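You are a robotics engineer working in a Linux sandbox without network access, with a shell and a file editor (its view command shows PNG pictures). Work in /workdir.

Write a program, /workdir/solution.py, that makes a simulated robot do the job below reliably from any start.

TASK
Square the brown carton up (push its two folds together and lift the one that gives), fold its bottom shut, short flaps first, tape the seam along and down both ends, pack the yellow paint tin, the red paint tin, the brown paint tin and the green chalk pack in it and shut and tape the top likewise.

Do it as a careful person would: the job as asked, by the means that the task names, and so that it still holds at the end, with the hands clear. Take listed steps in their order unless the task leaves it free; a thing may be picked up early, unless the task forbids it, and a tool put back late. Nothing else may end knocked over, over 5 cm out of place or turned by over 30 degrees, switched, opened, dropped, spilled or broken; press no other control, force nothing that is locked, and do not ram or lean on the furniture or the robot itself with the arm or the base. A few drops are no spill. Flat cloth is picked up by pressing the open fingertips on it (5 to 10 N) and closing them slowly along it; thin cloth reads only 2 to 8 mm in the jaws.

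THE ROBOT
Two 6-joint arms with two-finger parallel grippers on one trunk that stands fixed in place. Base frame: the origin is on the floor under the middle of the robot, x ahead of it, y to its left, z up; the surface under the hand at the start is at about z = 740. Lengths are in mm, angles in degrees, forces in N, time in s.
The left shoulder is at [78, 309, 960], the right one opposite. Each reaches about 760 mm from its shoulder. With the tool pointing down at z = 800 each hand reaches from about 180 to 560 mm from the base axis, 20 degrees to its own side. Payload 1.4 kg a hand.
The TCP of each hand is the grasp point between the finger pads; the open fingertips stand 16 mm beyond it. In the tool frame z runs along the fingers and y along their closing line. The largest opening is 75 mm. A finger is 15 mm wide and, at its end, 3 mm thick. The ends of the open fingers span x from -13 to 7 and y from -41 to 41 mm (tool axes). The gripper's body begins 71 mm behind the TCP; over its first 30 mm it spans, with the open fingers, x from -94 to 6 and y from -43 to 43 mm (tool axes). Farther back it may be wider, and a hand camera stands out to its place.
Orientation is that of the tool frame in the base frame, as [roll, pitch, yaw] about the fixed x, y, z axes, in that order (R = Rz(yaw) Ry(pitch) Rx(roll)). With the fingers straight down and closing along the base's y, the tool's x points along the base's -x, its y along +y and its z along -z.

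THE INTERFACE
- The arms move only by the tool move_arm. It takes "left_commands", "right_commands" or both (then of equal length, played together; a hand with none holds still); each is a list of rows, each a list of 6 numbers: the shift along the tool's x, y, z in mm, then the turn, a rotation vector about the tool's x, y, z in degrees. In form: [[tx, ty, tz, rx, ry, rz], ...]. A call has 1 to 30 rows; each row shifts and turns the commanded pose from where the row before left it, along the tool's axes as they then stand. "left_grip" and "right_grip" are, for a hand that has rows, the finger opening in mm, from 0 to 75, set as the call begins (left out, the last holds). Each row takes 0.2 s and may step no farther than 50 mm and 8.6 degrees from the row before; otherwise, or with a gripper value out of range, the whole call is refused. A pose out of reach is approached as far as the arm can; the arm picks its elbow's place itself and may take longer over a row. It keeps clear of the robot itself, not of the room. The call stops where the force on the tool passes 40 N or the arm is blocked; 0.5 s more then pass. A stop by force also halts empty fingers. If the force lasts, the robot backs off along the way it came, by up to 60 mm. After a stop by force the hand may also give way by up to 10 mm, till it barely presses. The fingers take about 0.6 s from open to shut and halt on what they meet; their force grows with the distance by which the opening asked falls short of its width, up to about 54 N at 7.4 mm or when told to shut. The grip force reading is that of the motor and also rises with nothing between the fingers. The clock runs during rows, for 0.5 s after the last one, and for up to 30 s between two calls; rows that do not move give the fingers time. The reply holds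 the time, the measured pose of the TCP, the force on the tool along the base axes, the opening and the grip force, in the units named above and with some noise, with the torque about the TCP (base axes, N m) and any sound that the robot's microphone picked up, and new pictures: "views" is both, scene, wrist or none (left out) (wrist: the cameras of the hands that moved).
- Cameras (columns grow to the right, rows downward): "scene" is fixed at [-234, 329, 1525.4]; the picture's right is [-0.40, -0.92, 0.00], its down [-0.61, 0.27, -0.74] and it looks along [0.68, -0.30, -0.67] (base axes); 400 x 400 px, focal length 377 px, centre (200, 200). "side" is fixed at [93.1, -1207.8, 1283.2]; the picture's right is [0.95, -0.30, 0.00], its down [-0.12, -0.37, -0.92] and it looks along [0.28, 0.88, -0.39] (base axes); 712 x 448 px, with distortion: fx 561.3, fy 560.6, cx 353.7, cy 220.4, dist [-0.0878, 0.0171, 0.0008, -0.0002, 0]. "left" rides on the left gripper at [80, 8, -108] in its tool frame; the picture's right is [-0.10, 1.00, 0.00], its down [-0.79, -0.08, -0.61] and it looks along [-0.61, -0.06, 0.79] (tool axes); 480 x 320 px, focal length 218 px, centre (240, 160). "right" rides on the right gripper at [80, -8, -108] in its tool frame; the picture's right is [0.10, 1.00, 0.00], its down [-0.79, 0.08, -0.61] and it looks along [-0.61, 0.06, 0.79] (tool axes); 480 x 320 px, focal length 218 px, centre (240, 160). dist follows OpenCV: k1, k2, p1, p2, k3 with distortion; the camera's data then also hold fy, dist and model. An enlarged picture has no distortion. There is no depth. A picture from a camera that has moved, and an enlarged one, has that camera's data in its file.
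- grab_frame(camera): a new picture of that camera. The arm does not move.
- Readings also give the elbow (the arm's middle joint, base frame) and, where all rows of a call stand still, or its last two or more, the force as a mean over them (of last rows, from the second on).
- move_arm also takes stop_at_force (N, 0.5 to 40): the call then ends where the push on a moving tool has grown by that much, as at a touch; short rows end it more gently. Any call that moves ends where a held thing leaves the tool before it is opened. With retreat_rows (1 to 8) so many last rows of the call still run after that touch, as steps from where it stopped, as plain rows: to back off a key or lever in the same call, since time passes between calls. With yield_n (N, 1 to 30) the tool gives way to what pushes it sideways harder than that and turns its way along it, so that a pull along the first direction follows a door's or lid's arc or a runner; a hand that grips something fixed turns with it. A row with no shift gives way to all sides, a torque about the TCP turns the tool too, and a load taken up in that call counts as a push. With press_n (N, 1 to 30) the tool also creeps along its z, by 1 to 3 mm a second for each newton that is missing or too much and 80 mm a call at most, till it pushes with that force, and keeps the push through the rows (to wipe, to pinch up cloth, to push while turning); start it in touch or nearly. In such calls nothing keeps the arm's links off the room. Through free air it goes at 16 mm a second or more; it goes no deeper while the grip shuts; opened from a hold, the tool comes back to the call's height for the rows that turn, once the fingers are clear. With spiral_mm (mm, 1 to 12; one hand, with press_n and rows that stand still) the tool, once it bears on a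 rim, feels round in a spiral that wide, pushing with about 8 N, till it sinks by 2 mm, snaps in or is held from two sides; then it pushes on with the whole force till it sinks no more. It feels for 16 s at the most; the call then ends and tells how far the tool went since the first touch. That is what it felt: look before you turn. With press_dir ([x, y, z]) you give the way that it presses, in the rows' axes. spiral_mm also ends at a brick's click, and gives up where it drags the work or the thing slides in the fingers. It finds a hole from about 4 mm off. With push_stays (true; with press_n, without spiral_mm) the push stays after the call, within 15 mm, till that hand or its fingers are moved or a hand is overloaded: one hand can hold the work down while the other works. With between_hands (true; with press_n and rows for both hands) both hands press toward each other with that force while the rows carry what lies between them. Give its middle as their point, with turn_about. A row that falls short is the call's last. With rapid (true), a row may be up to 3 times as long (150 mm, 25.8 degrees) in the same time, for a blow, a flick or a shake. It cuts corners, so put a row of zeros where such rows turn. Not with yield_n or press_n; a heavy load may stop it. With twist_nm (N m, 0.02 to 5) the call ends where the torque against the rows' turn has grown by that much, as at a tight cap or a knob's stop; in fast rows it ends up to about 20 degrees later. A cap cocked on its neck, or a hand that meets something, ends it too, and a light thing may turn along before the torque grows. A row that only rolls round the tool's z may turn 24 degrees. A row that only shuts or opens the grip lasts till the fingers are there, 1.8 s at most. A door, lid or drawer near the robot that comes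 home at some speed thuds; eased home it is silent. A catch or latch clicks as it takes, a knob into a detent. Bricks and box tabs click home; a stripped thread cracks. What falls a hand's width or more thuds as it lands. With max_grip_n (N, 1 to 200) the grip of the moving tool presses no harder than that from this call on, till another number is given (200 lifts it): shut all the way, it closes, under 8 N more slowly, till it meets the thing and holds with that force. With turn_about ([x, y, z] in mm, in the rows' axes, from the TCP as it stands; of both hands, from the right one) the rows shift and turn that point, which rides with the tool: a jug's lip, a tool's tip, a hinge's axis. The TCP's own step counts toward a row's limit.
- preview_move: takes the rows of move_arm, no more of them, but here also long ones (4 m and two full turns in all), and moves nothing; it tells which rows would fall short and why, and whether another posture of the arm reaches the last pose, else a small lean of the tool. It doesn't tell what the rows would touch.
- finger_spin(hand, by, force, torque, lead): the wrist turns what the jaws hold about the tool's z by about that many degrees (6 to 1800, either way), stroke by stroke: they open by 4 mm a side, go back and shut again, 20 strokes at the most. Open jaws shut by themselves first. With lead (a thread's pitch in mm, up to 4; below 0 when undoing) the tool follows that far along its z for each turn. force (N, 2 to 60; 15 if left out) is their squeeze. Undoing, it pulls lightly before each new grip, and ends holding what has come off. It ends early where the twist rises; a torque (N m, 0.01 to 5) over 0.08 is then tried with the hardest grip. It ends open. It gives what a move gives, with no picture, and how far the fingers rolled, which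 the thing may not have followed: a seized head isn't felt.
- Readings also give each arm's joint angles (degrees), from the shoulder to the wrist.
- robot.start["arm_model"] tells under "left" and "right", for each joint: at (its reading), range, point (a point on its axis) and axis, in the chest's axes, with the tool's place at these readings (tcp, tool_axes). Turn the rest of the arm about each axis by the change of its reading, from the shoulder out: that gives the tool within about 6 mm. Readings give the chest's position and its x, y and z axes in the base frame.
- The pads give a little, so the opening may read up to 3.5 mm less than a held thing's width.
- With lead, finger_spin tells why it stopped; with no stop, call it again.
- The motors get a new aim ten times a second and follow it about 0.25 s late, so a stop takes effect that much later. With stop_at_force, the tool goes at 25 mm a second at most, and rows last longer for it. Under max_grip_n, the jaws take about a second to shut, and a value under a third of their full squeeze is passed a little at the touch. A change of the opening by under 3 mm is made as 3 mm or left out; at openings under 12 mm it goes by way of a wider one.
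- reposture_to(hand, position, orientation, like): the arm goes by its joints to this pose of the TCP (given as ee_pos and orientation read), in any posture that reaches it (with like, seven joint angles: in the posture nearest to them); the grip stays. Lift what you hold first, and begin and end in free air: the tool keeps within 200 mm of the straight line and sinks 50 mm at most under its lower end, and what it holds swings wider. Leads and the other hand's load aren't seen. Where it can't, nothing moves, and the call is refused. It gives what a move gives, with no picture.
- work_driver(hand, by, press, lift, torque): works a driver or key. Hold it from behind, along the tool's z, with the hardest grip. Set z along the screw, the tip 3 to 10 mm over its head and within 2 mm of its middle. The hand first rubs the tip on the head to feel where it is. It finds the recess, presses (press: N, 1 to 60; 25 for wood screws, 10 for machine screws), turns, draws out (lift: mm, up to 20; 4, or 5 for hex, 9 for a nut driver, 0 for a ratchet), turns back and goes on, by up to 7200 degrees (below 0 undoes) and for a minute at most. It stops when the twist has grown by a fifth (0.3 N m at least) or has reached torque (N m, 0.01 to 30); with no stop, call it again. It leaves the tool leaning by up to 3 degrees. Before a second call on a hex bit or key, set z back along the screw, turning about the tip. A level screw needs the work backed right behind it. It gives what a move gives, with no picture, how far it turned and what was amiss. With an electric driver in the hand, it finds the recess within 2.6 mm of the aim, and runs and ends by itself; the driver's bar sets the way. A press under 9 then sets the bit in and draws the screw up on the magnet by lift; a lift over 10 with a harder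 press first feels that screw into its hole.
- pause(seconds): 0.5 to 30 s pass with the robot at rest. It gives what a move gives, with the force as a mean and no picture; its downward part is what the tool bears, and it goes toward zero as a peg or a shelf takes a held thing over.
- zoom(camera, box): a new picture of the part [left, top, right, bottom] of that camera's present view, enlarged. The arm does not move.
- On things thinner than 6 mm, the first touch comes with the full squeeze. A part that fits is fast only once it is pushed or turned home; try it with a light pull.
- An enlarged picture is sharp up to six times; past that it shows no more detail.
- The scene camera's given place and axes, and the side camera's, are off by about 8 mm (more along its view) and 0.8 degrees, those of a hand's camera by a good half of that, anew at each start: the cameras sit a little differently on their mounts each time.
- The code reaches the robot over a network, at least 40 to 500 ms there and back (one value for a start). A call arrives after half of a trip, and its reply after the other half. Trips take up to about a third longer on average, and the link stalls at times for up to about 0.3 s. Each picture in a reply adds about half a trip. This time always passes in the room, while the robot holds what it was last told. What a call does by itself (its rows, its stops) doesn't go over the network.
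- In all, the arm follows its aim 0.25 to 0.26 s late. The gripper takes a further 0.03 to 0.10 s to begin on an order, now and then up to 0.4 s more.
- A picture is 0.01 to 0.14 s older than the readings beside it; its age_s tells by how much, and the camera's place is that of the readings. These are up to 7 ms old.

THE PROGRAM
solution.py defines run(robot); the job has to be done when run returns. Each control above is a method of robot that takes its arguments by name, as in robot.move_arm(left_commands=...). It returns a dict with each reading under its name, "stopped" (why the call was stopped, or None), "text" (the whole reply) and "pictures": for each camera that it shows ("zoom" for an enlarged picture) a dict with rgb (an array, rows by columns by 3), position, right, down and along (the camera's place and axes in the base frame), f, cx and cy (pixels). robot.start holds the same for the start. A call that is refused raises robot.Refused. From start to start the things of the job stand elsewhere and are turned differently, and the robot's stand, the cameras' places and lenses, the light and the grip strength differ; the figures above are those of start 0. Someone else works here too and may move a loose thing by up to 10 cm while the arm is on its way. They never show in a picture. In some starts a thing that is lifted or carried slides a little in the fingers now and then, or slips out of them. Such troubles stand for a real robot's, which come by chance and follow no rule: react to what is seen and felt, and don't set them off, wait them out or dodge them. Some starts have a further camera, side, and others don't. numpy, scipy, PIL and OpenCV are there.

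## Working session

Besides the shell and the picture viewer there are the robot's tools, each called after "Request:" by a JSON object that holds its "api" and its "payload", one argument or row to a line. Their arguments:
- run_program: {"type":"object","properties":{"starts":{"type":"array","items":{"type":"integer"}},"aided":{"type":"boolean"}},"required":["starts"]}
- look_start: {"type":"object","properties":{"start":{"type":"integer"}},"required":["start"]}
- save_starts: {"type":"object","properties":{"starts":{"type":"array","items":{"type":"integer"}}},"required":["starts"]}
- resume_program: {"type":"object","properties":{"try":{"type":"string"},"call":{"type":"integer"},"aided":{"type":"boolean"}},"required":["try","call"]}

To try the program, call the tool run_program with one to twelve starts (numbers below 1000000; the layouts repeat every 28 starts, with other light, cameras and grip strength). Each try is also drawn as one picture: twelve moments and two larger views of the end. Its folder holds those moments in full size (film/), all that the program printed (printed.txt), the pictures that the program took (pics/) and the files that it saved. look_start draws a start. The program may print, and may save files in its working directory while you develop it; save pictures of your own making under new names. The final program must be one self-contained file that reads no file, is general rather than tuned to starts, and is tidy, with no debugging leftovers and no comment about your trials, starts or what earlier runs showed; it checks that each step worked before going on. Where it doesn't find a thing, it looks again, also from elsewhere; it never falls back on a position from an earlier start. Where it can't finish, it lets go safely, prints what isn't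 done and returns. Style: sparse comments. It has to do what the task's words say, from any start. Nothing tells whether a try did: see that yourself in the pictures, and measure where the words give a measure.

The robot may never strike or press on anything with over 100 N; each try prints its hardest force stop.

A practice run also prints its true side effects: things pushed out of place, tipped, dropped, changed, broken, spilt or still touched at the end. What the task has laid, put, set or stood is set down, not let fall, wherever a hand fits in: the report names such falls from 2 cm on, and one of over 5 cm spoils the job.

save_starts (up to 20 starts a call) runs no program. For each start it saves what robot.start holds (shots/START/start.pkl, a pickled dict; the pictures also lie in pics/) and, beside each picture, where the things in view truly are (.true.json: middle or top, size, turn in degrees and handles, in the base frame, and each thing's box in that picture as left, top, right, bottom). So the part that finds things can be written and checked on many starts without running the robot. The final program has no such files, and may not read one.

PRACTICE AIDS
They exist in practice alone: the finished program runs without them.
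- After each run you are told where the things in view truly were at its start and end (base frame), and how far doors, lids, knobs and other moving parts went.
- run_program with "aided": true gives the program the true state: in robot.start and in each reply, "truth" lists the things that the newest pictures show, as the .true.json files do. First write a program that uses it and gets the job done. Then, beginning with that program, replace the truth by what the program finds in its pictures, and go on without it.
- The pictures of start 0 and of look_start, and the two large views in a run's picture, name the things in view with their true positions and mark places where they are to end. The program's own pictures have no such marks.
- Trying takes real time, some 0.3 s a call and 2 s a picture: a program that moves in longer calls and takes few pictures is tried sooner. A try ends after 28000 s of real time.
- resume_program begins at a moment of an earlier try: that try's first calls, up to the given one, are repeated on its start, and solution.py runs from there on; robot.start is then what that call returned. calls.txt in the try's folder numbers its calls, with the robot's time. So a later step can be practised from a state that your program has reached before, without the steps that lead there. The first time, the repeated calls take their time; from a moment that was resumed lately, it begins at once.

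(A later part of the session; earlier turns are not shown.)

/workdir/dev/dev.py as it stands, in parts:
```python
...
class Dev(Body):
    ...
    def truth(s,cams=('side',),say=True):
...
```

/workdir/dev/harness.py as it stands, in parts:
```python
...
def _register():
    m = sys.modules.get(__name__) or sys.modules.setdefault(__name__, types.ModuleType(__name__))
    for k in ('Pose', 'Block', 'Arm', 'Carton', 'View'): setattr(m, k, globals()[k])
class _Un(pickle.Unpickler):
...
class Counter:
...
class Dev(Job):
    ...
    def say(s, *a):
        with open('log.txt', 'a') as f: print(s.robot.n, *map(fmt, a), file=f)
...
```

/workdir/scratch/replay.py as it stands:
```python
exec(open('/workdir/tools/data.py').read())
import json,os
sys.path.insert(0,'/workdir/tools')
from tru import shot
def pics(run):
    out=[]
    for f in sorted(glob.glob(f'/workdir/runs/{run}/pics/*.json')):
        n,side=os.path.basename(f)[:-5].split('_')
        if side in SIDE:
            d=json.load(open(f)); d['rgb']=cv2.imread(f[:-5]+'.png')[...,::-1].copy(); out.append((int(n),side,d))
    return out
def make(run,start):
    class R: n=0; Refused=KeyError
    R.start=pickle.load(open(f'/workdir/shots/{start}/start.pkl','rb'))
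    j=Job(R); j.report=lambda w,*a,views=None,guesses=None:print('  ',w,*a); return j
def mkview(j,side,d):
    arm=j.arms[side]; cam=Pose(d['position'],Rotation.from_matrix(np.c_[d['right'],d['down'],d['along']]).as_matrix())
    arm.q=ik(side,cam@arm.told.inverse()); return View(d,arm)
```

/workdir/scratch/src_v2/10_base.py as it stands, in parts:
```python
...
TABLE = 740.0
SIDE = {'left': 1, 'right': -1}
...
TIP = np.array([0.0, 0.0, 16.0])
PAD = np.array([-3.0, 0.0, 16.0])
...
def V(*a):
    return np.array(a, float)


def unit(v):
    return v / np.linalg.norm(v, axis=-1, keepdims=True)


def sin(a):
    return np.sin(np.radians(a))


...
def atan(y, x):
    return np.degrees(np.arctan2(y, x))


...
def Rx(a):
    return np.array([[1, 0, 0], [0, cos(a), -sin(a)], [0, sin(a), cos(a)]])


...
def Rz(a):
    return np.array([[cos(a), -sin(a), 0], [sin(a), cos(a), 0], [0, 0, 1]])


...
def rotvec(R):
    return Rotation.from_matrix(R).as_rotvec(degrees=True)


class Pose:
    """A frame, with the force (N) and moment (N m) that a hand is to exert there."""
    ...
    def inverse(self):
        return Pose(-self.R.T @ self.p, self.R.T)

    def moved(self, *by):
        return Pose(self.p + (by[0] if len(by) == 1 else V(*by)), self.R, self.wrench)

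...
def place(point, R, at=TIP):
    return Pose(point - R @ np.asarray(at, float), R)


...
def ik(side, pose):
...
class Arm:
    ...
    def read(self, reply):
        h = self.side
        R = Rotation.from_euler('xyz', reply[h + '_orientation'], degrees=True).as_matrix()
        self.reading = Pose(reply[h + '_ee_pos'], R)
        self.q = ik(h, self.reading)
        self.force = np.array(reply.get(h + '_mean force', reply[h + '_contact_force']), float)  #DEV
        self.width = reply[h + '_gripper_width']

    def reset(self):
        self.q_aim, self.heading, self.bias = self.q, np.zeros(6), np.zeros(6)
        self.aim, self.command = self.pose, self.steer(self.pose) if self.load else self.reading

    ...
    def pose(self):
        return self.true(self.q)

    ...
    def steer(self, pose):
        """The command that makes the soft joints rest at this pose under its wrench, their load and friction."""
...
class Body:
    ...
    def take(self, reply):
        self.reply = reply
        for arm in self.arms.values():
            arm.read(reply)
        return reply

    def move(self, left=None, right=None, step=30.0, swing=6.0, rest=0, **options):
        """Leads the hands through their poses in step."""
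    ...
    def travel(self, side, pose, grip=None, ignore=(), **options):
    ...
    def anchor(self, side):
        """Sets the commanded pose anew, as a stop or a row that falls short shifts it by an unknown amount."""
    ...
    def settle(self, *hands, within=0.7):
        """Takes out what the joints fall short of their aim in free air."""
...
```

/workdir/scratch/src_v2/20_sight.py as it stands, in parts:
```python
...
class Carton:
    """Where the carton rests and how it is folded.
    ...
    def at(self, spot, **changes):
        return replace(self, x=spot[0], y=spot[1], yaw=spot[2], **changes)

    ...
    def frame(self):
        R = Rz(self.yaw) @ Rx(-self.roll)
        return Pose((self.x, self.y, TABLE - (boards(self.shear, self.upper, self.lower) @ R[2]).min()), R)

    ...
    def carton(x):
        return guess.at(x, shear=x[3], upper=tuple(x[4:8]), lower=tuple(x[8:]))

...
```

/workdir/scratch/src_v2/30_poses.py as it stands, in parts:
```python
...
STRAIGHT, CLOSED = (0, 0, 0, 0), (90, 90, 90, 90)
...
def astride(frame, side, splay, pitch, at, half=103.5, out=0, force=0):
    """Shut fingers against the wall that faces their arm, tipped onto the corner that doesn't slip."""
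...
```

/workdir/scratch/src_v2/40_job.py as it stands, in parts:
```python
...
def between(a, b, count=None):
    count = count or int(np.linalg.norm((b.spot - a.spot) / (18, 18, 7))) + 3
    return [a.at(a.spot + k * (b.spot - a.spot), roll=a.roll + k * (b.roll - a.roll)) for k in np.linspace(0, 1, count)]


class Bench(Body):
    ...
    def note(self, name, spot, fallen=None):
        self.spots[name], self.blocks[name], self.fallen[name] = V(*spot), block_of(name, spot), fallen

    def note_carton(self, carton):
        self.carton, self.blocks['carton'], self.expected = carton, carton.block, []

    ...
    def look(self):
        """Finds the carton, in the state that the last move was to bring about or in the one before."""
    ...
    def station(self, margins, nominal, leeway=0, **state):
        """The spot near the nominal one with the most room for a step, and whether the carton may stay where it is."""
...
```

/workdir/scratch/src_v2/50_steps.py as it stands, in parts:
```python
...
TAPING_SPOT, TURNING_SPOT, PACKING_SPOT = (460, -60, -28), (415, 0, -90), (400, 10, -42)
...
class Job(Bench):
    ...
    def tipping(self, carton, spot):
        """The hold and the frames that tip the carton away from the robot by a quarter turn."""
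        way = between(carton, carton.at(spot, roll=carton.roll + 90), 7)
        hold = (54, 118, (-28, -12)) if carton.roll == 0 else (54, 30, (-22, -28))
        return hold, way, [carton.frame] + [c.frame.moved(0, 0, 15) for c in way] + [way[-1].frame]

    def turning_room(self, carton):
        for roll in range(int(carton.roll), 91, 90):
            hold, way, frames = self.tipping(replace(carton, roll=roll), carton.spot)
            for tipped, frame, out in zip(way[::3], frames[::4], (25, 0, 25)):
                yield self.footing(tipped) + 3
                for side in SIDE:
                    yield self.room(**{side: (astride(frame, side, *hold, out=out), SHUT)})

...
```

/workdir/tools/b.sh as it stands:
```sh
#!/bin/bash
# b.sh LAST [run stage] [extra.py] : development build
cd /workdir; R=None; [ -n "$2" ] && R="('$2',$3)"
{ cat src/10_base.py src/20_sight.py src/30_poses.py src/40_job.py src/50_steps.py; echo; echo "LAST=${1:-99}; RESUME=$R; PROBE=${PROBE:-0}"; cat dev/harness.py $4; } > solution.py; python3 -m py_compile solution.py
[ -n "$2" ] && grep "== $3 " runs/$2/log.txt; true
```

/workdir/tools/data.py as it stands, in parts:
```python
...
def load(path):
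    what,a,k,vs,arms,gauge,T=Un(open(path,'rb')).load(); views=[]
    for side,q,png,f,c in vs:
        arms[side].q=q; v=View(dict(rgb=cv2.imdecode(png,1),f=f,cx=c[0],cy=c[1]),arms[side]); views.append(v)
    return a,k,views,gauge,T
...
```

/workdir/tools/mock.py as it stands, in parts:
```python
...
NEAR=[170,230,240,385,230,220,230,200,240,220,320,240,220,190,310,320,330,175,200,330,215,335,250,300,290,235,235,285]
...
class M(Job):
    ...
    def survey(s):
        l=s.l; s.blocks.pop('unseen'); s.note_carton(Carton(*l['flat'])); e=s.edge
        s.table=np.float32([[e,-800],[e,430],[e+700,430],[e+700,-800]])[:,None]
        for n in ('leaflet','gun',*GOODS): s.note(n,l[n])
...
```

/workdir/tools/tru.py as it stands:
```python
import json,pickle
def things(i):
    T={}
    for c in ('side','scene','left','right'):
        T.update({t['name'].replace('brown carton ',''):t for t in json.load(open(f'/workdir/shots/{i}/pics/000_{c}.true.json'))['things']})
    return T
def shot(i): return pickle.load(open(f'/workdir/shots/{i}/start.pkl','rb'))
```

View /workdir/runs/126_start131/film.png

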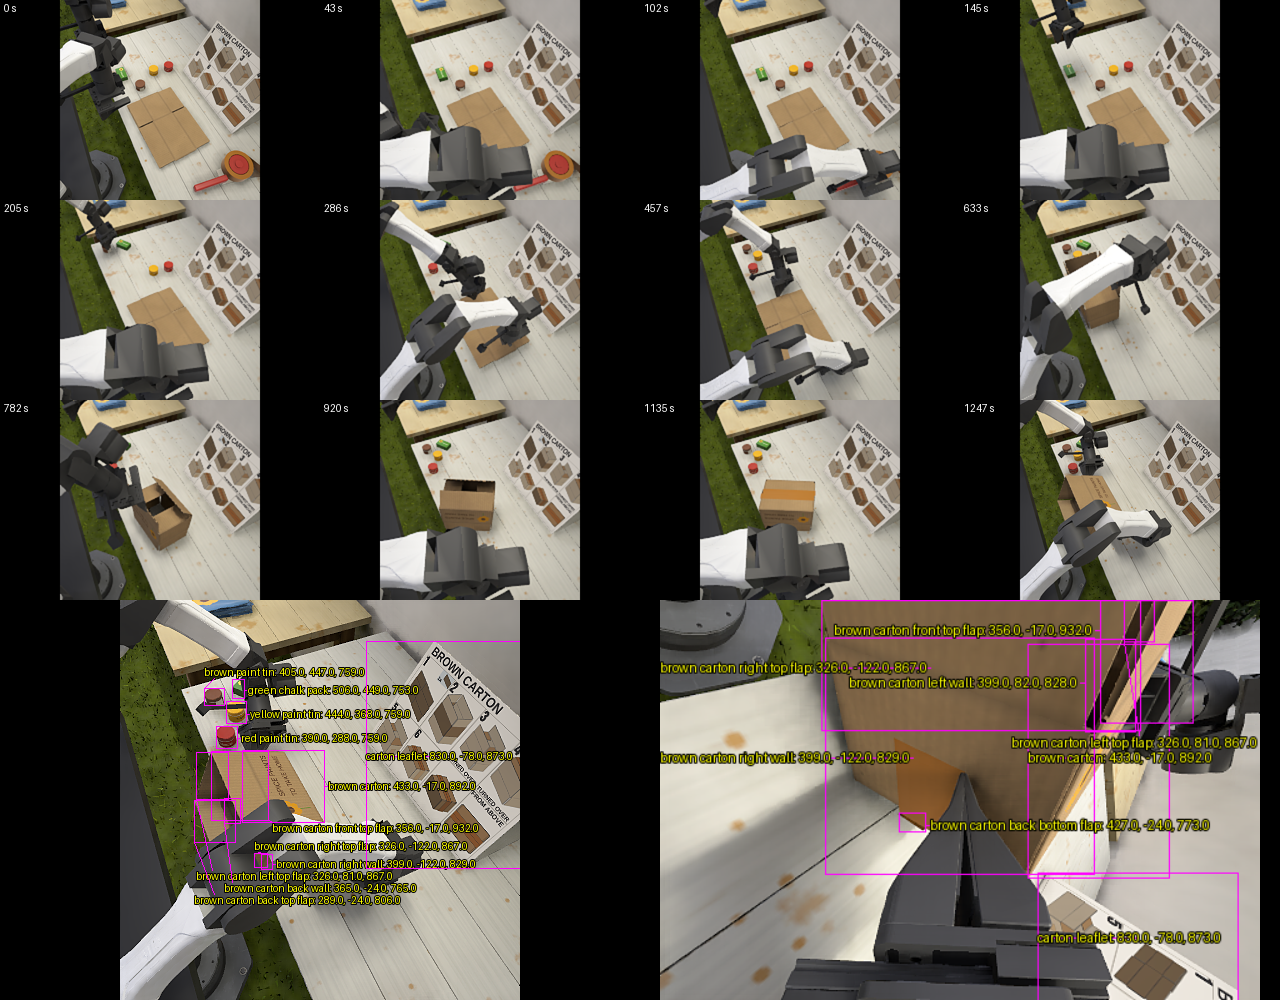

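```bash
cd /workdir && cat > scratch/t40.py <<'E'
import glob,re,numpy as np
np.set_printoptions(precision=1,suppress=True,linewidth=200)
num=lambda s:np.array(re.findall(r'-?\d+\.?\d*(?:e[-+]?\d+)?',s),float)
for f in sorted(glob.glob('/workdir/runs/*/log.txt'),key=lambda f:int(f.split('/')[3].split('_')[0])):
    L=open(f).read().split('\n'); 
    try: T=open(f.replace('log','trace')).read().split('\n')
    except: continue
    out=''
    for i,l in enumerate(L):
        if 'station turning_room' in l and 'station turning_room' in L[i-1] and 'drag' not in L[i+1]:
            spot=num(l.split('[')[1].split(']')[0]); n0=int(l.split()[0])
            nx=next((m for m in L[i+1:] if ' look ' in m),None)
            if not nx: continue
            n1=int(nx.split()[0]); got=num(nx.split('[')[1].split(']')[0])
            tr=[t for t in T if t and n0<int(t.split()[0])<=n1 and abs(num(t.split('F')[1].split(']')[0])[1])>8]
            errs=[num(t.split('err')[1].split(']')[0])[[0,2]] for t in tr]
            e=np.array(errs)
            out+=f' | r{got[3]:.0f} dx{got[0]-spot[0]:4.0f} x{spot[0]:.0f} first {e[:2].mean(0) if len(e) else ""} last {e[-2:].mean(0) if len(e) else ""}'
    if out: print(f.split('/')[3],out)
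E
python3 scratch/t40.py; cat > scratch/t41.py <<'E'
exec(open('/workdir/scratch/replay.py').read())
j=make('124_start131',131); j.__dict__.update(pickle.load(open('/workdir/scratch/j131.pkl','rb')))
hold,way,frames=j.tipping(j.carton,V(430,-30,-90))
for h,p,o in (('left',[411.3, 94.0, 856.6],[-130.8, -27.2, -174.6]),('right',[410.0, -133.4, 861.0],[128.9, -27.3, 173.5])):
    a=j.arms[h]; a.q=ik(h,Pose(p,Rotation.from_euler('xyz',o,degrees=True).as_matrix()))
    aim=astride(frames[-1],h,*hold); print(h,a.pose(PAD),aim(PAD),a.pose(TIP)-aim(TIP),rotvec(a.pose.R@aim.R.T))
for x in range(400,520,10):
    print(x,[round(min(j.turning_room(j.carton.at((x,y,-90)))),1) for y in (-60,-30,0,30)])
E
python3 scratch/t41.py
```

```text
098_start6  | r90 dx   0 x445 first [-2.7  2.5] last [2.7 1.7]
108_start8  | r90 dx  -3 x445 first [-2.6  3. ] last [-2.1  3.6]
108_start0  | r90 dx  -6 x400 first [-1.4  2. ] last [2.4 6.9]
108_start2  | r90 dx  -7 x445 first [-2.7  1.8] last [0.7 3.3]
108_start4  | r90 dx   0 x445 first [0.6 2.7] last [-0.6 -0.3]
109_start5  | r90 dx -21 x430 first [-4.   0.8] last [-3.1  7.6] | r180 dx  -1 x430 first [-1.8  2. ] last [-0.3  1.5]
109_start7  | r90 dx  -6 x430 first [-1.6  2.8] last [-2.7  1. ] | r180 dx  -5 x430 first [-2.1  3. ] last [-0.5  1.8]
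109_start20  | r90 dx  -4 x445 first [-4.4  2.9] last [0.8 5. ] | r180 dx  -3 x445 first [-5.   1.8] last [0.6 3.1]
109_start0  | r90 dx -63 x400 first [-2.4  2.5] last [-4.5  8.7] | r180 dx  -7 x430 first [0.3 3.9] last [-2.2  2.2]
109_start9  | r90 dx -23 x445 first [-5.   0.9] last [-3.2  8.8] | r180 dx  -2 x445 first [-2.8  0.5] last [-1.6  2.6]
109_start10  | r90 dx  -6 x445 first [-1.1  3.4] last [-0.9  4.2] | r180 dx  -2 x445 first [-0.8  2.2] last [-0.7  1.2]
111_start39  | r90 dx   3 x430 first [-3.3  1.7] last [-1.5  4.8] | r180 dx  -3 x430 first [-5.  2.] last [-1.1  2.4]
111_start43  | r90 dx   0 x445 first [-1.4  2.7] last [-2.1  3.6] | r180 dx  -2 x445 first [-1.   3.5] last [-0.5  3.5]
111_start42  | r90 dx   2 x445 first [-1.6  0.9] last [-0.3  0.3] | r180 dx   0 x445 first [-1.8  0.7] last [1.8 0.8]
111_start52  | r90 dx  -8 x445 first [-1.1  2.9] last [-3.6  1.4] | r180 dx  -7 x445 first [-4.2  1.4] last [-2.9  1.8]
111_start49  | r90 dx  -5 x415 first [-3.8  3.6] last [-2.5  5.9] | r180 dx  -2 x415 first [-4.2  2.6] last [-1.4  5. ]
111_start35  | r90 dx -10 x415 first [-4.3  3. ] last [-1.6  4. ] | r180 dx  -5 x415 first [-4.7  0.8] last [-2.8  0.5]
111_start31  | r90 dx  -9 x460 first [-3.4  2.1] last [0.2 4.6] | r180 dx   2 x445 first [-1.7  0.5] last [3.6 3.9]
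111_start37  | r90 dx  -1 x445 first [-2.5  1.9] last [-1.4  2.5] | r180 dx  -6 x445 first [-1.9  2.5] last [-0.5  1.7]
111_start50  | r90 dx -17 x445 first [-5.   0.7] last [-2.8  7.1] | r180 dx  -4 x445 first [-4.1  1.3] last [0.3 2.5]
111_start34  | r90 dx  -3 x445 first [-3.7  2.4] last [-2.5  3.5] | r180 dx  -7 x445 first [-3.8  2.2] last [-1.1  3.7]
112_start51  | r90 dx   5 x415 first [-4.1 -0.6] last [0.8 5. ] | r180 dx  -1 x415 first [-4.9  0.3] last [1.1 2.6]
112_start41  | r90 dx  -5 x430 first [-4.2  4. ] last [-2.9  2.5] | r180 dx  -6 x430 first [-5.  1.] last [-1.8  3.6]
112_start40  | r90 dx -10 x400 first [-3.8  1.7] last [-0.6  8.1] | r180 dx -11 x430 first [-4.3  1.8] last [-1.8  3.2]
112_start44  | r90 dx  -1 x445 first [-2.5  1.4] last [-1.4  4.2] | r180 dx  -3 x445 first [-2.   4.2] last [1.1 6.1]
112_start47  | r90 dx -11 x430 first [-3.8  0.9] last [-2.2  3.7] | r180 dx  -4 x430 first [-4.7  0.1] last [-0.6  2.5]
112_start59  | r90 dx -48 x460 first [-4.8  1.4] last [-2.6  6.4] | r180 dx  -5 x460 first [-4.5  3.6] last [-0.8  1.9]
112_start46  | r90 dx  -2 x445 first [-4.5 -0.1] last [-1.4  3.7] | r180 dx  -4 x445 first [-3.   2.5] last [-0.8  2.2]
112_start65  | r90 dx  -6 x445 first [-3.4  1.3] last [-1.9  4.5] | r180 dx  -6 x445 first [-2.6  2.5] last [-1.9  3.4]
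112_start53  | r90 dx  -8 x430 first [-2.   3.7] last [-2.8  3.3] | r180 dx  -8 x430 first [-2.8  1.9] last [-1.5  2.6]
112_start55  | r90 dx  -2 x430 first [-1.8  0.9] last [-0.4  3.8] | r180 dx  -3 x430 first [-1.   1.1] last [0.7 2.1]
112_start54  | r90 dx  -5 x445 first [-0.8  2.7] last [-1.9  3.1] | r180 dx  -4 x445 first [-1.9  1.4] last [-1.9  1.3]
113_start28  | r90 dx   1 x415 first [-4.5  0.2] last [-0.1  3.4] | r180 dx  -2 x415 first [-4.2  0.8] last [1.3 2.4]
113_start32  | r90 dx  -7 x445 first [-3.2  1.2] last [-0.2  5. ] | r180 dx  -3 x445 first [-3.   1.4] last [-0.2  2.4]
113_start33  | r90 dx   0 x430 first [-3.   0.9] last [-1.9  2.6] | r180 dx   0 x430 first [-3.6  0.2] last [0.5 2.5]
113_start29  | r90 dx  -2 x445 first [-2.9  2. ] last [-0.8  1.8] | r180 dx  -2 x445 first [-2.9  1. ] last [-1.8  3. ]
113_start73  | r90 dx  -7 x445 first [-1.2  4.1] last [-3.5 -0.2] | r180 dx  -4 x445 first [-3.5  1.3] last [-1.6  3.6]
113_start63  | r90 dx  -3 x415 first [-3.7  1.8] last [-1.8  5.7] | r180 dx   2 x415 first [-4.2  1.3] last [2.  5.5]
113_start36  | r90 dx  -1 x445 first [-3.8  1.8] last [-1.2  2.1] | r180 dx  -4 x445 first [-2.8  2.5] last [0.3 1.4]
113_start69  | r90 dx   0 x430 first [-1.4  2.5] last [-1.4  3.2] | r180 dx  -3 x430 first [-2.9  0.4] last [-2.1  0.2]
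113_start48  | r90 dx  -4 x445 first [-3.5  1.8] last [0.8 2.9] | r180 dx  -3 x445 first [-0.9  1.4] last [-0.2 -0.3]
113_start30  | r90 dx  -6 x445 first [-5.2  0.2] last [-2.5  3.8] | r180 dx   0 x445 first [-3.8  1.6] last [0.2 1.4]
113_start38  | r90 dx  -9 x445 first [-3.9  1.2] last [-0.6  3.7] | r180 dx  -1 x445 first [-2.8  1.9] last [-0.3  1.2]
115_start62  | r90 dx  -5 x445 first [-4.7  1.4] last [0.6 5.4] | r180 dx  -9 x445 first [-4.   1.5] last [0.7 6.9]
115_start66  | r90 dx  -1 x445 first [-3.6  1.8] last [-0.8  2.5] | r180 dx  -1 x445 first [-2.   3.5] last [1.6 5.2]
115_start56  | r90 dx -80 x415 first [-3.2  0.5] last [-0.5  6.3] | r90 dx  -3 x415 first  last  | r180 dx  -6 x415 first [-3.   2.5] last [-2.   1.9]
115_start48  | r90 dx  -5 x445 first [-5.8  0.7] last [-1.8  2.8] | r180 dx  -3 x445 first [-2.3  1.9] last [0.3 7.5]
115_start61  | r90 dx  -4 x430 first [-5.2  1.6] last [-1.3  4. ] | r180 dx  -7 x430 first [-2.5  1.6] last [-0.8  3. ]
115_start87  | r90 dx  -5 x460 first [-1.9  3. ] last [-2.6  2.4] | r180 dx  -4 x460 first [-2.5  2.5] last [-0.9  3.7]
115_start57  | r90 dx   1 x445 first [-2.2  2.4] last [0.8 0.2] | r180 dx  -2 x445 first [-3.   2.1] last [ 0.9 -0.4]
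115_start64  | r90 dx  -5 x445 first [-1.8  4.1] last [-0.7  1.5] | r180 dx  -5 x445 first [-3.1  2.9] last [-1.8  1.2]
115_start68  | r90 dx -57 x400 first [-3.1  0.7] last [-3.4  5.2] | r180 dx  -4 x415 first [-3.8  2.1] last [-0.6  2.1]
115_start58  | r90 dx  -5 x445 first [-4.1  1.8] last [-1.5  6.8] | r180 dx  -2 x445 first [-2.8  2.2] last [-3.   1.2]
115_start67  | r90 dx  -2 x430 first [-1.9  1.8] last [-0.4  1.1] | r180 dx  -2 x430 first [-5.2  1.9] last [0.5 1. ]
115_start60  | r90 dx  -5 x445 first [-0.3  3.4] last [0.5 5.1] | r180 dx  -1 x445 first [-2.   2.5] last [0.2 3.2]
120_start77  | r90 dx   3 x445 first [-3.   2.8] last [-1.3  3.1] | r180 dx  -1 x445 first [-2.8  0.9] last [1.7 2.3]
120_start76  | r90 dx   1 x445 first [-3.3  1.1] last [0.9 3.1] | r180 dx  -1 x445 first [-3.8  0.8] last [0.9 2.8]
120_start79  | r90 dx -12 x415 first [-2.8  1.5] last [-4.3  9.7] | r180 dx  -4 x415 first [-5.   0.9] last [-2.4  0.8]
120_start75  | r90 dx  -5 x430 first [-4.2 -0.2] last [-3.1  2. ] | r180 dx  -7 x430 first [-3.9  2.1] last [-1.3  1.6]
120_start78  | r90 dx  -2 x415 first [-2.   2.3] last [-1.3  2. ] | r180 dx  -3 x415 first [-4.   0.4] last [-0.2  3.1]
120_start74  | r90 dx -40 x430 first [-6.   0.8] last [-1.5  8.2] | r180 dx  -1 x430 first [-2.2  2.1] last [-1.3  3.3]
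120_start72  | r90 dx  -6 x430 first [-3.2  0. ] last [0.9 2.6] | r180 dx   1 x430 first [-3.3 -0.6] last [2.1 2.4]
120_start62  | r90 dx  -4 x445 first [-4.5  1.3] last [0.5 6.5] | r180 dx  -6 x445 first [-4.3  1.9] last [-0.8  2.4]
120_start71  | r90 dx  -4 x415 first [-3.7  1.9] last [-3.   4.8] | r180 dx -11 x415 first [-2.3  4.8] last [-1.6 -1.8]
120_start80  | r90 dx  -2 x445 first [-2.7  3.1] last [-1.   4.5] | r180 dx  -1 x445 first [-3.5  0.4] last [-0.1  2.3]
120_start56  | r90 dx -74 x400 first [-3.6  2.6] last [-1.6  9.5] | r180 dx  -7 x400 first [-4.4  2.1] last [-1.3  3.4]
120_start70  | r90 dx   2 x445 first [-4.2  1.1] last [-2.1  4.5] | r180 dx  -4 x445 first [-1.9  3.4] last [0.2 2.2]
left [416.8  75.2 848.1] [418.   75.5 841.4] [-1.2 -0.3  6.7] [-1.3  0.6  0.6]
right [ 416.9 -130.3  847.3] [ 418.  -135.5  841.4] [-1.1  5.2  5.9] [0.8 0.1 0.3]
400 [np.float64(2.6), np.float64(2.4), 0.6, -1.7]
410 [7.5, np.float64(7.4), 3.0, 0.7]
420 [9.6, 9.8, 5.2, 2.9]
430 [9.1, 11.6, 7.3, 5.1]
440 [6.3, 12.4, 8.4, 2.2]
450 [3.2, 9.5, 4.7, -1.8]
460 [-0.7, 3.8, -0.1, -4.3]
470 [-3.4, -4.5, -9.8, -15.1]
480 [-15.2, -16.4, -19.2, -23.0]
490 [-22.9, -24.4, -27.2, -31.0]
500 [-30.9, -32.6, -35.3, -39.1]
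510 [-39.2, -40.9, -43.6, -47.4]
```

```bash
cd /workdir && cat > scratch/x_tip.py <<'E'


def run(robot):
    _register()
    job = Dev.__new__(Dev); job.__dict__.update(_Un(open('/workdir/scratch/j131.pkl', 'rb')).load()); job.robot = Counter(robot, 626)
    import builtins; globals()['print'] = lambda *a, **k: builtins.print(*a, **k) if k else job.say(*a)
    job.take(robot.start); R = job.robot; t0 = time.time()
    hold, way, frames = job.tipping(job.carton, V(430, -30, -90)); hold = (54, 118, (-28, -12))
    for h, a in job.arms.items():
        a.reset(); a.aim = astride(frames[-1], h, *hold, force=10); a.command = a.steer(a.aim)
    gauge = V(3, -8, 0)
    def true():
        R.fresh = set(); R.grab_frame(camera='scene')
        if not {'left wall', 'right wall', 'brown carton'} <= R.fresh: R.grab_frame(camera='side')
        if not {'left wall', 'right wall', 'brown carton'} <= R.fresh: job.say('missing', sorted(R.fresh))
        g = lambda n: V(*R.truth[n]['centre'])
        c = (g('left wall') + g('right wall')) / 2; x = unit(g('right wall') - g('left wall')); f = g('brown carton') - c
        yaw = atan(x[1], x[0]); f = Rz(-yaw) @ f
        return job.carton.at((*(c + gauge)[:2], yaw), roll=atan(f[2], -f[1]))
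    def snapped(c): return replace(c, roll=90 * round(c.roll / 90))
    def both(frames, hold, out=0, force=0): return {h: [astride(f, h, *hold, 103.5, out, force) for f in frames] for h in SIDE}
    def lower_back(c, frame, hold):
        # lead the hold round the edge on the table till the carton lies
        d = c.roll - snapped(c).roll
        back = 119 * (sin(31) - sin(31 - d))
        f = frame.moved(-back, 0, 0)
        job.move(**both([frame.moved(-back / 2, 0, 3), f], hold, 0, 10), step=8)
        job.say('  dragged', true())
        job.move(**both([f.moved(0, 0, 5), frame.moved(0, 0, 5), frame], hold, 0, 10), step=10)
    def release(frame, hold):
        job.move(**both([frame], hold, 3)); job.move(**both([frame], hold, 25), step=8)
    def tip(c, by, hold, spot, note):
        way = between(c, c.at(spot, roll=c.roll + by), 7)
        frames = [c.frame] + [w.frame.moved(0, 0, 15) for w in way] + [way[-1].frame]
        job.note_carton(c)
        for side, (pose,) in both(frames[:1], hold, 25).items():
            if np.linalg.norm(job.arms[side].aim.p - pose.p) < 80: job.move(**{side: pose})
            else: job.travel(side, pose, 0)
        job.settle(*SIDE, within=3)
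        job.move(**both(frames[:1], hold, 4), step=8); job.move(**both(frames[:1], hold, 0, 10))
        job.move(**both(frames[1:], hold, 0, 10), step=12, swing=4)
        got = true(); lag = np.mean([a.pose(PAD) - a.aim(PAD) for a in job.arms.values()], 0)
        if by > 0 and got.roll > way[-1].roll + 8: lower_back(got, frames[-1], hold)
        release(frames[-1], hold)
        end = true(); job.say(note, hold, 'held', round(got.roll, 1), 'lag', lag, 'end', end, 'real %.0f' % (time.time() - t0))
        return snapped(end)
    c = true(); job.say('first', c)
    lower_back(c, frames[-1], hold); release(frames[-1], hold)
    c = snapped(true()); job.say('lying', c); job.note_carton(c)
    for a in job.arms.values(): a.adrift = True
    seen = job.look(); gauge = gauge + V(*(seen.spot - true().spot)[:2], 0); job.say('gauge', gauge)
    c = snapped(true()); spot = V(435, -30, -90)
    for at in HOLDS:
        if c.roll == 90: c = tip(c, -90, (54, 118, (-8, -12)), spot, '   back')
        if c.roll != 0: break
        c = tip(c, 90, (54, 118, at), spot, 'FORWARD')
        if time.time() - t0 > 800: break
    builtins.print(open('log.txt').read())
HOLDS = [(-28, -12), (-15, -12), (-34, -12), (-20, -12), (-28, -2), (-8, -12), (-34, -2), (-28, -18), (-15, -18), (-40, -12), (0, -12), (-15, -4)]
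E
tools/b.sh 99 "" "" scratch/x_tip.py
```

```text
(no output)
```

Request:
{"api": "resume_program", "payload": {
  "try": "124_start131",
  "call": 626,
  "aided": true
}}

```text
start 131: the program ran to its end; ended at 1298 s after 31 calls; force stops 0; side effects: none; picture: runs/127_start131/film.png
truly, at the start (base frame, mm): yellow paint tin middle [579.0, 183.0, 759.0], turned 48.0 degrees; brown carton inside top [455.0, -48.0, 813.0], turned -88.0 degrees; red paint tin middle [663.0, 174.0, 759.0], turned -99.0 degrees; brown paint tin middle [476.0, 119.0, 759.0], turned 180.0 degrees; green chalk pack middle [417.0, 236.0, 753.0], turned -93.0 degrees; brown carton front bottom flap middle [413.0, -50.0, 742.0], turned to 0.0 degrees (shut 90.0, open 0.0); brown carton left bottom flap middle [415.0, -20.0, 748.0], turned to 0.0 degrees (shut 90.0, open 0.0); brown carton back bottom flap middle [419.0, -190.0, 751.0], turned to 0.0 degrees (shut 90.0, open 0.0); brown carton right bottom flap middle [424.0, -220.0, 744.0], turned to -0.0 degrees (shut 90.0, open 0.0); brown carton left wall middle [498.0, -16.0, 748.0], turned to 2.0 degrees (shut 90.0, open 0.0); brown carton back wall middle [505.0, -186.0, 751.0], turned to 178.0 degrees (shut 90.0, open 0.0); brown carton right wall middle [506.0, -216.0, 744.0], turned to 2.0 degrees (shut 90.0, open 0.0); brown carton left top flap middle [580.0, -13.0, 748.0], turned to 0.0 degrees (shut 90.0, open 0.0); brown carton front top flap middle [585.0, -43.0, 742.0], turned to 0.0 degrees (shut 90.0, open 0.0); brown carton back top flap middle [591.0, -182.0, 751.0], turned to 0.0 degrees (shut 90.0, open 0.0); brown carton right top flap middle [589.0, -213.0, 744.0], turned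 to -0.0 degrees (shut 90.0, open 0.0)
truly, at the end (base frame, mm): brown carton middle [433.0, -20.0, 885.0], turned -90.0 degrees; brown paint tin middle [405.0, 447.0, 759.0], turned -156.0 degrees; green chalk pack middle [506.0, 449.0, 753.0], turned -55.0 degrees; brown carton right wall middle [434.0, -125.0, 813.0], turned to 87.3 degrees (shut 90.0, open 0.0); brown carton left wall middle [432.0, 79.0, 813.0], turned to 87.3 degrees (shut 90.0, open 0.0); brown carton right top flap middle [352.0, -126.0, 814.0], turned to -0.0 degrees (shut 90.0, open 0.0); brown carton left top flap middle [350.0, 78.0, 813.0], turned to 0.0 degrees (shut 90.0, open 0.0); brown carton right bottom flap middle [481.0, -89.0, 812.0], turned to 89.7 degrees (shut 90.0, open 0.0); brown carton front top flap middle [347.0, -20.0, 885.0], turned to 0.6 degrees (shut 90.0, open 0.0); brown carton front bottom flap middle [484.0, -19.0, 850.0], turned to 90.0 degrees (shut 90.0, open 0.0); brown carton back bottom flap middle [484.0, -26.0, 777.0], turned to 90.0 degrees (shut 90.0, open 0.0); brown carton back wall middle [433.0, -26.0, 742.0], turned to 92.7 degrees (shut 90.0, open 0.0); brown carton back top flap middle [347.0, -27.0, 742.0], turned to 1.2 degrees (shut 90.0, open 0.0); red tape gun middle [380.0, -577.0, 769.0], turned 50.0 degrees; carton leaflet middle [830.0, -78.0, 873.0], turned -89.0 degrees
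truly, parts that move: brown carton front bottom flap turns from 90 (shut) to 0 (open) degrees: 0 at the start, 0 to 90.1 on the way, 90 at the end; brown carton left bottom flap turns from 90 (shut) to 0 (open) degrees: 0 at the start, 0 to 0 on the way, 0 at the end; brown carton back bottom flap turns from 90 (shut) to 0 (open) degrees: 0 at the start, 0 to 90.1 on the way, 90 at the end; brown carton right bottom flap turns from 90 (shut) to 0 (open) degrees: -0 at the start, -0 to 89.8 on the way, 89.7 at the end; brown carton left wall turns from 90 (shut) to 0 (open) degrees: 2 at the start, 2 to 87.3 on the way, 87.3 at the end; brown carton back wall turns from 90 (shut) to 0 (open) degrees: 178 at the start, 92.7 to 178 on the way, 92.7 at the end; brown carton right wall turns from 90 (shut) to 0 (open) degrees: 2 at the start, 2 to 87.3 on the way, 87.3 at the end; brown carton left top flap turns from 90 (shut) to 0 (open) degrees: 0 at the start, 0 to 0 on the way, 0 at the end
627 first [402 -28 -90.0 r118 s87 U90,90,90,90 L0,1,0,0]
629   dragged [358 -28 -89.2 r84 s87 U90,90,90,90 L0,1,0,0]
633 lying [417 -26 -87.7 r90 s87 U90,90,90,90 L0,1,0,0]
635 ANCHOR left False [-0.7 -0.1 -2.5] [-0.6  0.4  0.2]
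637 ANCHOR right False [ 1.   0.  -0.5] [0.5 0.4 0.1]
643 look [423 -28 -88.3 r90 s88 U90,90,90,90 L0,1,2,0] 0.94 | true [414.  -17.5 813.5] y-88.0 t180 s87
644 gauge [  9.2 -10.6   0. ]
657    back (54 118 (-8 -12)) held 80.40 lag [-5.2 -2.6 -2.6] end [442 -34 -89.4 r90 s88 U90,90,90,90 L0,1,2,0] real 81
```

```bash
cd /workdir && python3 - <<'E'
s=open('scratch/x_tip.py').read()
a=s.index("    c = snapped(true()); job.say('lying'")
s=s[:a]+'''    c = snapped(true()); job.say('lying', c); job.note_carton(c)
    job.move(**both([frames[-1]], hold, 40))
    for h in SIDE: job.anchor(h)
    gauge = V(6, -9, 0)
    for at in HOLDS:
        c = snapped(true()); hold = (54, 118, at); frame = c.frame
        if c.roll != 90: break
        job.move(**both([frame], hold, 30)); job.settle(*SIDE, within=2)
        job.move(**both([frame], hold, 4), step=8); job.move(**both([frame], hold, 0, 10))
        pad = np.mean([a.pose(PAD) for a in job.arms.values()], 0); job.say('HOLD', at, 'is', true().frame.inverse()(pad))
        top = V(435, -30, TABLE + 165); out = []
        def fr(roll): return place(top, Rz(-90) @ Rx(-roll), V(0, *at))
        for roll in (90, 70, 45, 20, 0, 20, 45, 70, 90):
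            job.move(**both([fr(roll)], hold, 0, 10), step=12, swing=4)
            out.append('%d:%.0f' % (roll, true().roll))
        job.say('   ', *out)
        got = true().roll
        for _ in range(2):
            roll -= np.clip(got - 90, -40, 40); roll = min(roll, 105)
            job.move(**both([fr(roll)], hold, 0, 10), step=12, swing=4); got = true().roll; job.say('    fix', roll, got)
            if abs(got - 90) < 6: break
        low = fr(roll).moved(0, 0, pad[2] - top[2] - 2)
        job.move(**both([low], hold, 0, 10), step=12); release(low, hold)
    builtins.print(open('log.txt').read())
HOLDS = [(-28, -12), (-15, -12), (-8, -12), (-28, -2), (-15, 0)]
'''
open('scratch/x_tip2.py','w').write(s)
E
tools/b.sh 99 "" "" scratch/x_tip2.py
```

```text
(no output)
```

Request:
{"api": "resume_program", "payload": {
  "try": "124_start131",
  "call": 626,
  "aided": true
}}

```text
start 131: the program ran to its end; ended at 1464 s after 172 calls; force stops 0; side effects: none; picture: runs/128_start131/film.png
truly, at the start (base frame, mm): yellow paint tin middle [579.0, 183.0, 759.0], turned 48.0 degrees; brown carton inside top [455.0, -48.0, 813.0], turned -88.0 degrees; red paint tin middle [663.0, 174.0, 759.0], turned -99.0 degrees; brown paint tin middle [476.0, 119.0, 759.0], turned 180.0 degrees; green chalk pack middle [417.0, 236.0, 753.0], turned -93.0 degrees; brown carton front bottom flap middle [413.0, -50.0, 742.0], turned to 0.0 degrees (shut 90.0, open 0.0); brown carton left bottom flap middle [415.0, -20.0, 748.0], turned to 0.0 degrees (shut 90.0, open 0.0); brown carton back bottom flap middle [419.0, -190.0, 751.0], turned to 0.0 degrees (shut 90.0, open 0.0); brown carton right bottom flap middle [424.0, -220.0,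 744.0], turned to -0.0 degrees (shut 90.0, open 0.0); brown carton left wall middle [498.0, -16.0, 748.0], turned to 2.0 degrees (shut 90.0, open 0.0); brown carton back wall middle [505.0, -186.0, 751.0], turned to 178.0 degrees (shut 90.0, open 0.0); brown carton right wall middle [506.0, -216.0, 744.0], turned to 2.0 degrees (shut 90.0, open 0.0); brown carton left top flap middle [580.0, -13.0, 748.0], turned to 0.0 degrees (shut 90.0, open 0.0); brown carton front top flap middle [585.0, -43.0, 742.0], turned to 0.0 degrees (shut 90.0, open 0.0); brown carton back top flap middle [591.0, -182.0, 751.0], turned to 0.0 degrees (shut 90.0, open 0.0); brown carton right top flap middle [589.0, -213.0, 744.0], turned to -0.0 degrees (shut 90.0, open 0.0)
truly, at the end (base frame, mm): brown carton middle [431.0, -20.0, 885.0], turned -88.0 degrees; yellow paint tin middle [444.0, 368.0, 759.0], turned 61.0 degrees; red paint tin middle [390.0, 288.0, 759.0], turned -57.0 degrees; brown paint tin middle [405.0, 447.0, 759.0], turned -156.0 degrees; green chalk pack middle [506.0, 449.0, 753.0], turned -55.0 degrees; brown carton right wall middle [435.0, -125.0, 813.0], turned to 87.2 degrees (shut 90.0, open 0.0); brown carton left wall middle [427.0, 78.0, 813.0], turned to 87.2 degrees (shut 90.0, open 0.0); brown carton right top flap middle [353.0, -129.0, 814.0], turned to -0.0 degrees (shut 90.0, open 0.0); brown carton right bottom flap middle [481.0, -88.0, 812.0], turned to 89.6 degrees (shut 90.0, open 0.0); brown carton left top flap middle [345.0, 75.0, 813.0], turned to 0.0 degrees (shut 90.0, open 0.0); brown carton front bottom flap middle [482.0, -18.0, 850.0], turned to 89.6 degrees (shut 90.0, open 0.0); brown carton back bottom flap middle [483.0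, -25.0, 777.0], turned to 88.8 degrees (shut 90.0, open 0.0); brown carton back wall middle [431.0, -27.0, 742.0], turned to 92.8 degrees (shut 90.0, open 0.0); brown carton front top flap middle [345.0, -24.0, 885.0], turned to 0.5 degrees (shut 90.0, open 0.0); brown carton back top flap middle [345.0, -30.0, 742.0], turned to 0.6 degrees (shut 90.0, open 0.0); carton leaflet middle [830.0, -78.0, 873.0], turned -89.0 degrees
truly, parts that move: brown carton front bottom flap turns from 90 (shut) to 0 (open) degrees: 0 at the start, 0 to 90.1 on the way, 89.6 at the end; brown carton left bottom flap turns from 90 (shut) to 0 (open) degrees: 0 at the start, 0 to 89.7 on the way, 89.7 at the end; brown carton back bottom flap turns from 90 (shut) to 0 (open) degrees: 0 at the start, 0 to 90.1 on the way, 88.8 at the end; brown carton right bottom flap turns from 90 (shut) to 0 (open) degrees: -0 at the start, -0 to 89.8 on the way, 89.6 at the end; brown carton left wall turns from 90 (shut) to 0 (open) degrees: 2 at the start, 2 to 87.3 on the way, 87.2 at the end; brown carton back wall turns from 90 (shut) to 0 (open) degrees: 178 at the start, 92.7 to 178 on the way, 92.8 at the end; brown carton right wall turns from 90 (shut) to 0 (open) degrees: 2 at the start, 2 to 87.3 on the way, 87.2 at the end; brown carton left top flap turns from 90 (shut) to 0 (open) degrees: 0 at the start, 0 to 0 on the way, 0 at the end
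627 first [402 -28 -90.0 r118 s87 U90,90,90,90 L0,1,0,0]
629   dragged [358 -28 -89.2 r86 s87 U90,90,90,90 L0,1,0,0]
633 lying [416 -26 -87.5 r90 s87 U90,90,90,90 L0,1,0,0]
635 ANCHOR left False [1.4 0.8 3.4] [-0.3 -0.2  0.6]
636 ANCHOR right False [-0.1  2.8  3. ] [ 0.6 -0.1  0. ]
642 HOLD (-28 -12) is [ -2.1 -29.2 -15. ]
660     90:111 70:103 45:90 20:88 0:76 20:99 45:120 70:114 90:116
663     fix 64.93 101.73
665     fix 53.19 97.70
675 HOLD (-15 -12) is [ -1.2 -14.  -15. ]
693     90:125 70:116 45:108 20:98 0:83 20:105 45:130 70:123 90:128
696     fix 52.27 100.56
698     fix 41.71 98.92
707 HOLD (-8 -12) is [ -0.7  -5.5 -16.2]
725     90:140 70:122 45:101 20:82 0:63 20:108 45:138 70:162 90:174
728     fix 50.00 126.57
730     fix 13.43 96.02
743 HOLD (-28 -2) is [ -1.4 -24.8  -4.2]
761     90:92 70:90 45:91 20:79 0:70 20:96 45:103 70:103 90:102
764     fix 78.74 91.20
774 HOLD (-15 0) is [ -0.9 -11.3  -3.4]
792     90:92 70:87 45:81 20:67 0:50 20:84 45:109 70:100 90:105
795     fix 75.13 91.64
```

```bash
cd /workdir && python3 - <<'E'
s=open('scratch/x_tip.py').read()
a=s.index("    c = snapped(true()); job.say('lying'")
s=s[:a]+'''    c = snapped(true()); job.say('lying', c); job.note_carton(c)
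    job.move(**both([frames[-1]], hold, 40))
    for h in SIDE: job.anchor(h)
    gauge = V(6, -9, 0); c = snapped(true()); spot = V(435, -30, -90)
    for at in HOLDS:
        if c.roll == 90: c = tip(c, -90, (54, 118, (8, 22)), spot, '   back')
        if c.roll != 0: break
        c = tip(c, 90, (54, 118, at), spot, 'FORWARD')
    builtins.print(open('log.txt').read())
HOLDS = [(-36, 0), (-36, -6), (-36, 7), (-28, -12), (-30, -6), (-42, 12)]
'''
s=s.replace("        job.move(**both(frames[1:], hold, 0, 10), step=12, swing=4)\n","""        job.move(**both(frames[1:-1], hold, 0, 10), step=12, swing=4)
        if by > 0: job.say('   above', round(true().roll))
        job.move(**both(frames[-1:], hold, 0, 10), step=12, swing=4)
""")
open('scratch/x_tip3.py','w').write(s)
E
tools/b.sh 99 "" "" scratch/x_tip3.py; cat > scratch/t42.py <<'E'
import sys; sys.argv=['','none','0']
exec(open('/workdir/tools/mock.py').read())
for i in range(28):
    j=M(R()); j.l=L[i]; j.edge=NEAR[i]; j.survey()
    for n,s in dict(yellow=(444,368,0),red=(390,288,0),brown=(405,447,0),green=(506,449,-55),gun=(380,-577,50)).items(): j.note(n,s)
    j.note_carton(Carton(450,0,-90,0,87,CLOSED)); out=''
    for at in ((-28,-12),(-28,0),(-32,0),(-36,0)):
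        def tipping(carton,spot):
            hold,way,frames=Job.tipping(j,carton,spot)
            return ((54,118,at) if carton.roll==0 else hold),way,frames
        j.tipping=tipping; spot,_=j.station(j.turning_room,TURNING_SPOT); out+=' %s %5.1f'%(spot,min(j.turning_room(j.carton.at(spot))))
    print(i,NEAR[i],out)
E
(timeout 550 python3 scratch/t42.py > scratch/t42.txt 2>&1 &)
```

```text
(no output)
```

Request:
{"api": "resume_program", "payload": {
  "try": "124_start131",
  "call": 626,
  "aided": true
}}

```text
start 131: the program ran to its end; ended at 1277 s after 23 calls; force stops 0; side effects: carton back is still touched; carton back bottom is still touched; picture: runs/129_start131/film.png
truly, at the start (base frame, mm): yellow paint tin middle [579.0, 183.0, 759.0], turned 48.0 degrees; brown carton inside top [455.0, -48.0, 813.0], turned -88.0 degrees; red paint tin middle [663.0, 174.0, 759.0], turned -99.0 degrees; brown paint tin middle [476.0, 119.0, 759.0], turned 180.0 degrees; green chalk pack middle [417.0, 236.0, 753.0], turned -93.0 degrees; brown carton front bottom flap middle [413.0, -50.0, 742.0], turned to 0.0 degrees (shut 90.0, open 0.0); brown carton left bottom flap middle [415.0, -20.0, 748.0], turned to 0.0 degrees (shut 90.0, open 0.0); brown carton back bottom flap middle [419.0, -190.0, 751.0], turned to 0.0 degrees (shut 90.0, open 0.0); brown carton right bottom flap middle [424.0, -220.0, 744.0], turned to -0.0 degrees (shut 90.0, open 0.0); brown carton left wall middle [498.0, -16.0, 748.0], turned to 2.0 degrees (shut 90.0, open 0.0); brown carton back wall middle [505.0, -186.0, 751.0], turned to 178.0 degrees (shut 90.0, open 0.0); brown carton right wall middle [506.0, -216.0, 744.0], turned to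 2.0 degrees (shut 90.0, open 0.0); brown carton left top flap middle [580.0, -13.0, 748.0], turned to 0.0 degrees (shut 90.0, open 0.0); brown carton front top flap middle [585.0, -43.0, 742.0], turned to 0.0 degrees (shut 90.0, open 0.0); brown carton back top flap middle [591.0, -182.0, 751.0], turned to 0.0 degrees (shut 90.0, open 0.0); brown carton right top flap middle [589.0, -213.0, 744.0], turned to -0.0 degrees (shut 90.0, open 0.0)
truly, at the end (base frame, mm): brown carton middle [278.0, -29.0, 711.0], turned -90.0 degrees; brown carton inside top [203.0, -29.0, 749.0], turned -90.0 degrees; red paint tin middle [390.0, 288.0, 759.0], turned -57.0 degrees; green chalk pack middle [506.0, 449.0, 753.0], turned -55.0 degrees; brown carton right top flap middle [312.0, -134.0, 814.0], turned to 0.6 degrees (shut 90.0, open 0.0); brown carton left top flap middle [312.0, 69.0, 815.0], turned to 0.9 degrees (shut 90.0, open 0.0); brown carton back top flap middle [278.0, -35.0, 878.0], turned to 0.8 degrees (shut 90.0, open 0.0); brown carton front top flap middle [352.0, -29.0, 756.0], turned to 1.2 degrees (shut 90.0, open 0.0); brown carton right wall middle [241.0, -134.0, 772.0], turned to 87.2 degrees (shut 90.0, open 0.0); brown carton left wall middle [241.0, 70.0, 772.0], turned to 87.2 degrees (shut 90.0, open 0.0); brown carton back wall middle [204.0, -35.0, 834.0], turned to 92.8 degrees (shut 90.0, open 0.0); brown carton right bottom flap middle [200.0, -98.0, 749.0], turned to 89.7 degrees (shut 90.0, open 0.0); brown carton back bottom flap middle [179.0, -35.0, 777.0], turned to 89.9 degrees (shut 90.0, open 0.0); brown carton front bottom flap middle [216.0, -29.0, 715.0], turned to 90.0 degrees (shut 90.0, open 0.0); red tape gun middle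 [380.0, -577.0, 769.0], turned 50.0 degrees; carton leaflet middle [830.0, -78.0, 873.0], turned -89.0 degrees
truly, parts that move: brown carton front bottom flap turns from 90 (shut) to 0 (open) degrees: 0 at the start, 0 to 90.1 on the way, 90 at the end; brown carton left bottom flap turns from 90 (shut) to 0 (open) degrees: 0 at the start, 0 to 0 on the way, 0 at the end; brown carton back bottom flap turns from 90 (shut) to 0 (open) degrees: 0 at the start, 0 to 90.1 on the way, 89.9 at the end; brown carton right bottom flap turns from 90 (shut) to 0 (open) degrees: -0 at the start, -0 to 89.8 on the way, 89.7 at the end; brown carton left wall turns from 90 (shut) to 0 (open) degrees: 2 at the start, 2 to 87.3 on the way, 87.2 at the end; brown carton back wall turns from 90 (shut) to 0 (open) degrees: 178 at the start, 92.7 to 178 on the way, 92.8 at the end; brown carton right wall turns from 90 (shut) to 0 (open) degrees: 2 at the start, 2 to 87.3 on the way, 87.2 at the end; brown carton left top flap turns from 90 (shut) to 0 (open) degrees: 0 at the start, 0 to 0.9 on the way, 0.9 at the end
627 first [402 -28 -90.0 r118 s87 U90,90,90,90 L0,1,0,0]
629   dragged [357 -28 -89.4 r85 s87 U90,90,90,90 L0,1,0,0]
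633 lying [415 -26 -87.2 r90 s87 U90,90,90,90 L0,1,0,0]
635 ANCHOR left False [0.7 0.4 3.6] [-0.6 -0.2  0.8]
636 ANCHOR right False [-0.   2.4  2.5] [ 0.5 -0.1  0.1]
649    back (54 118 (8 22)) held -38.20 lag [-1.5 -2.9  6.1] end [247 -41 -90.0 r-121 s87 U90,90,90,90 L0,1,0,0] real 50
```

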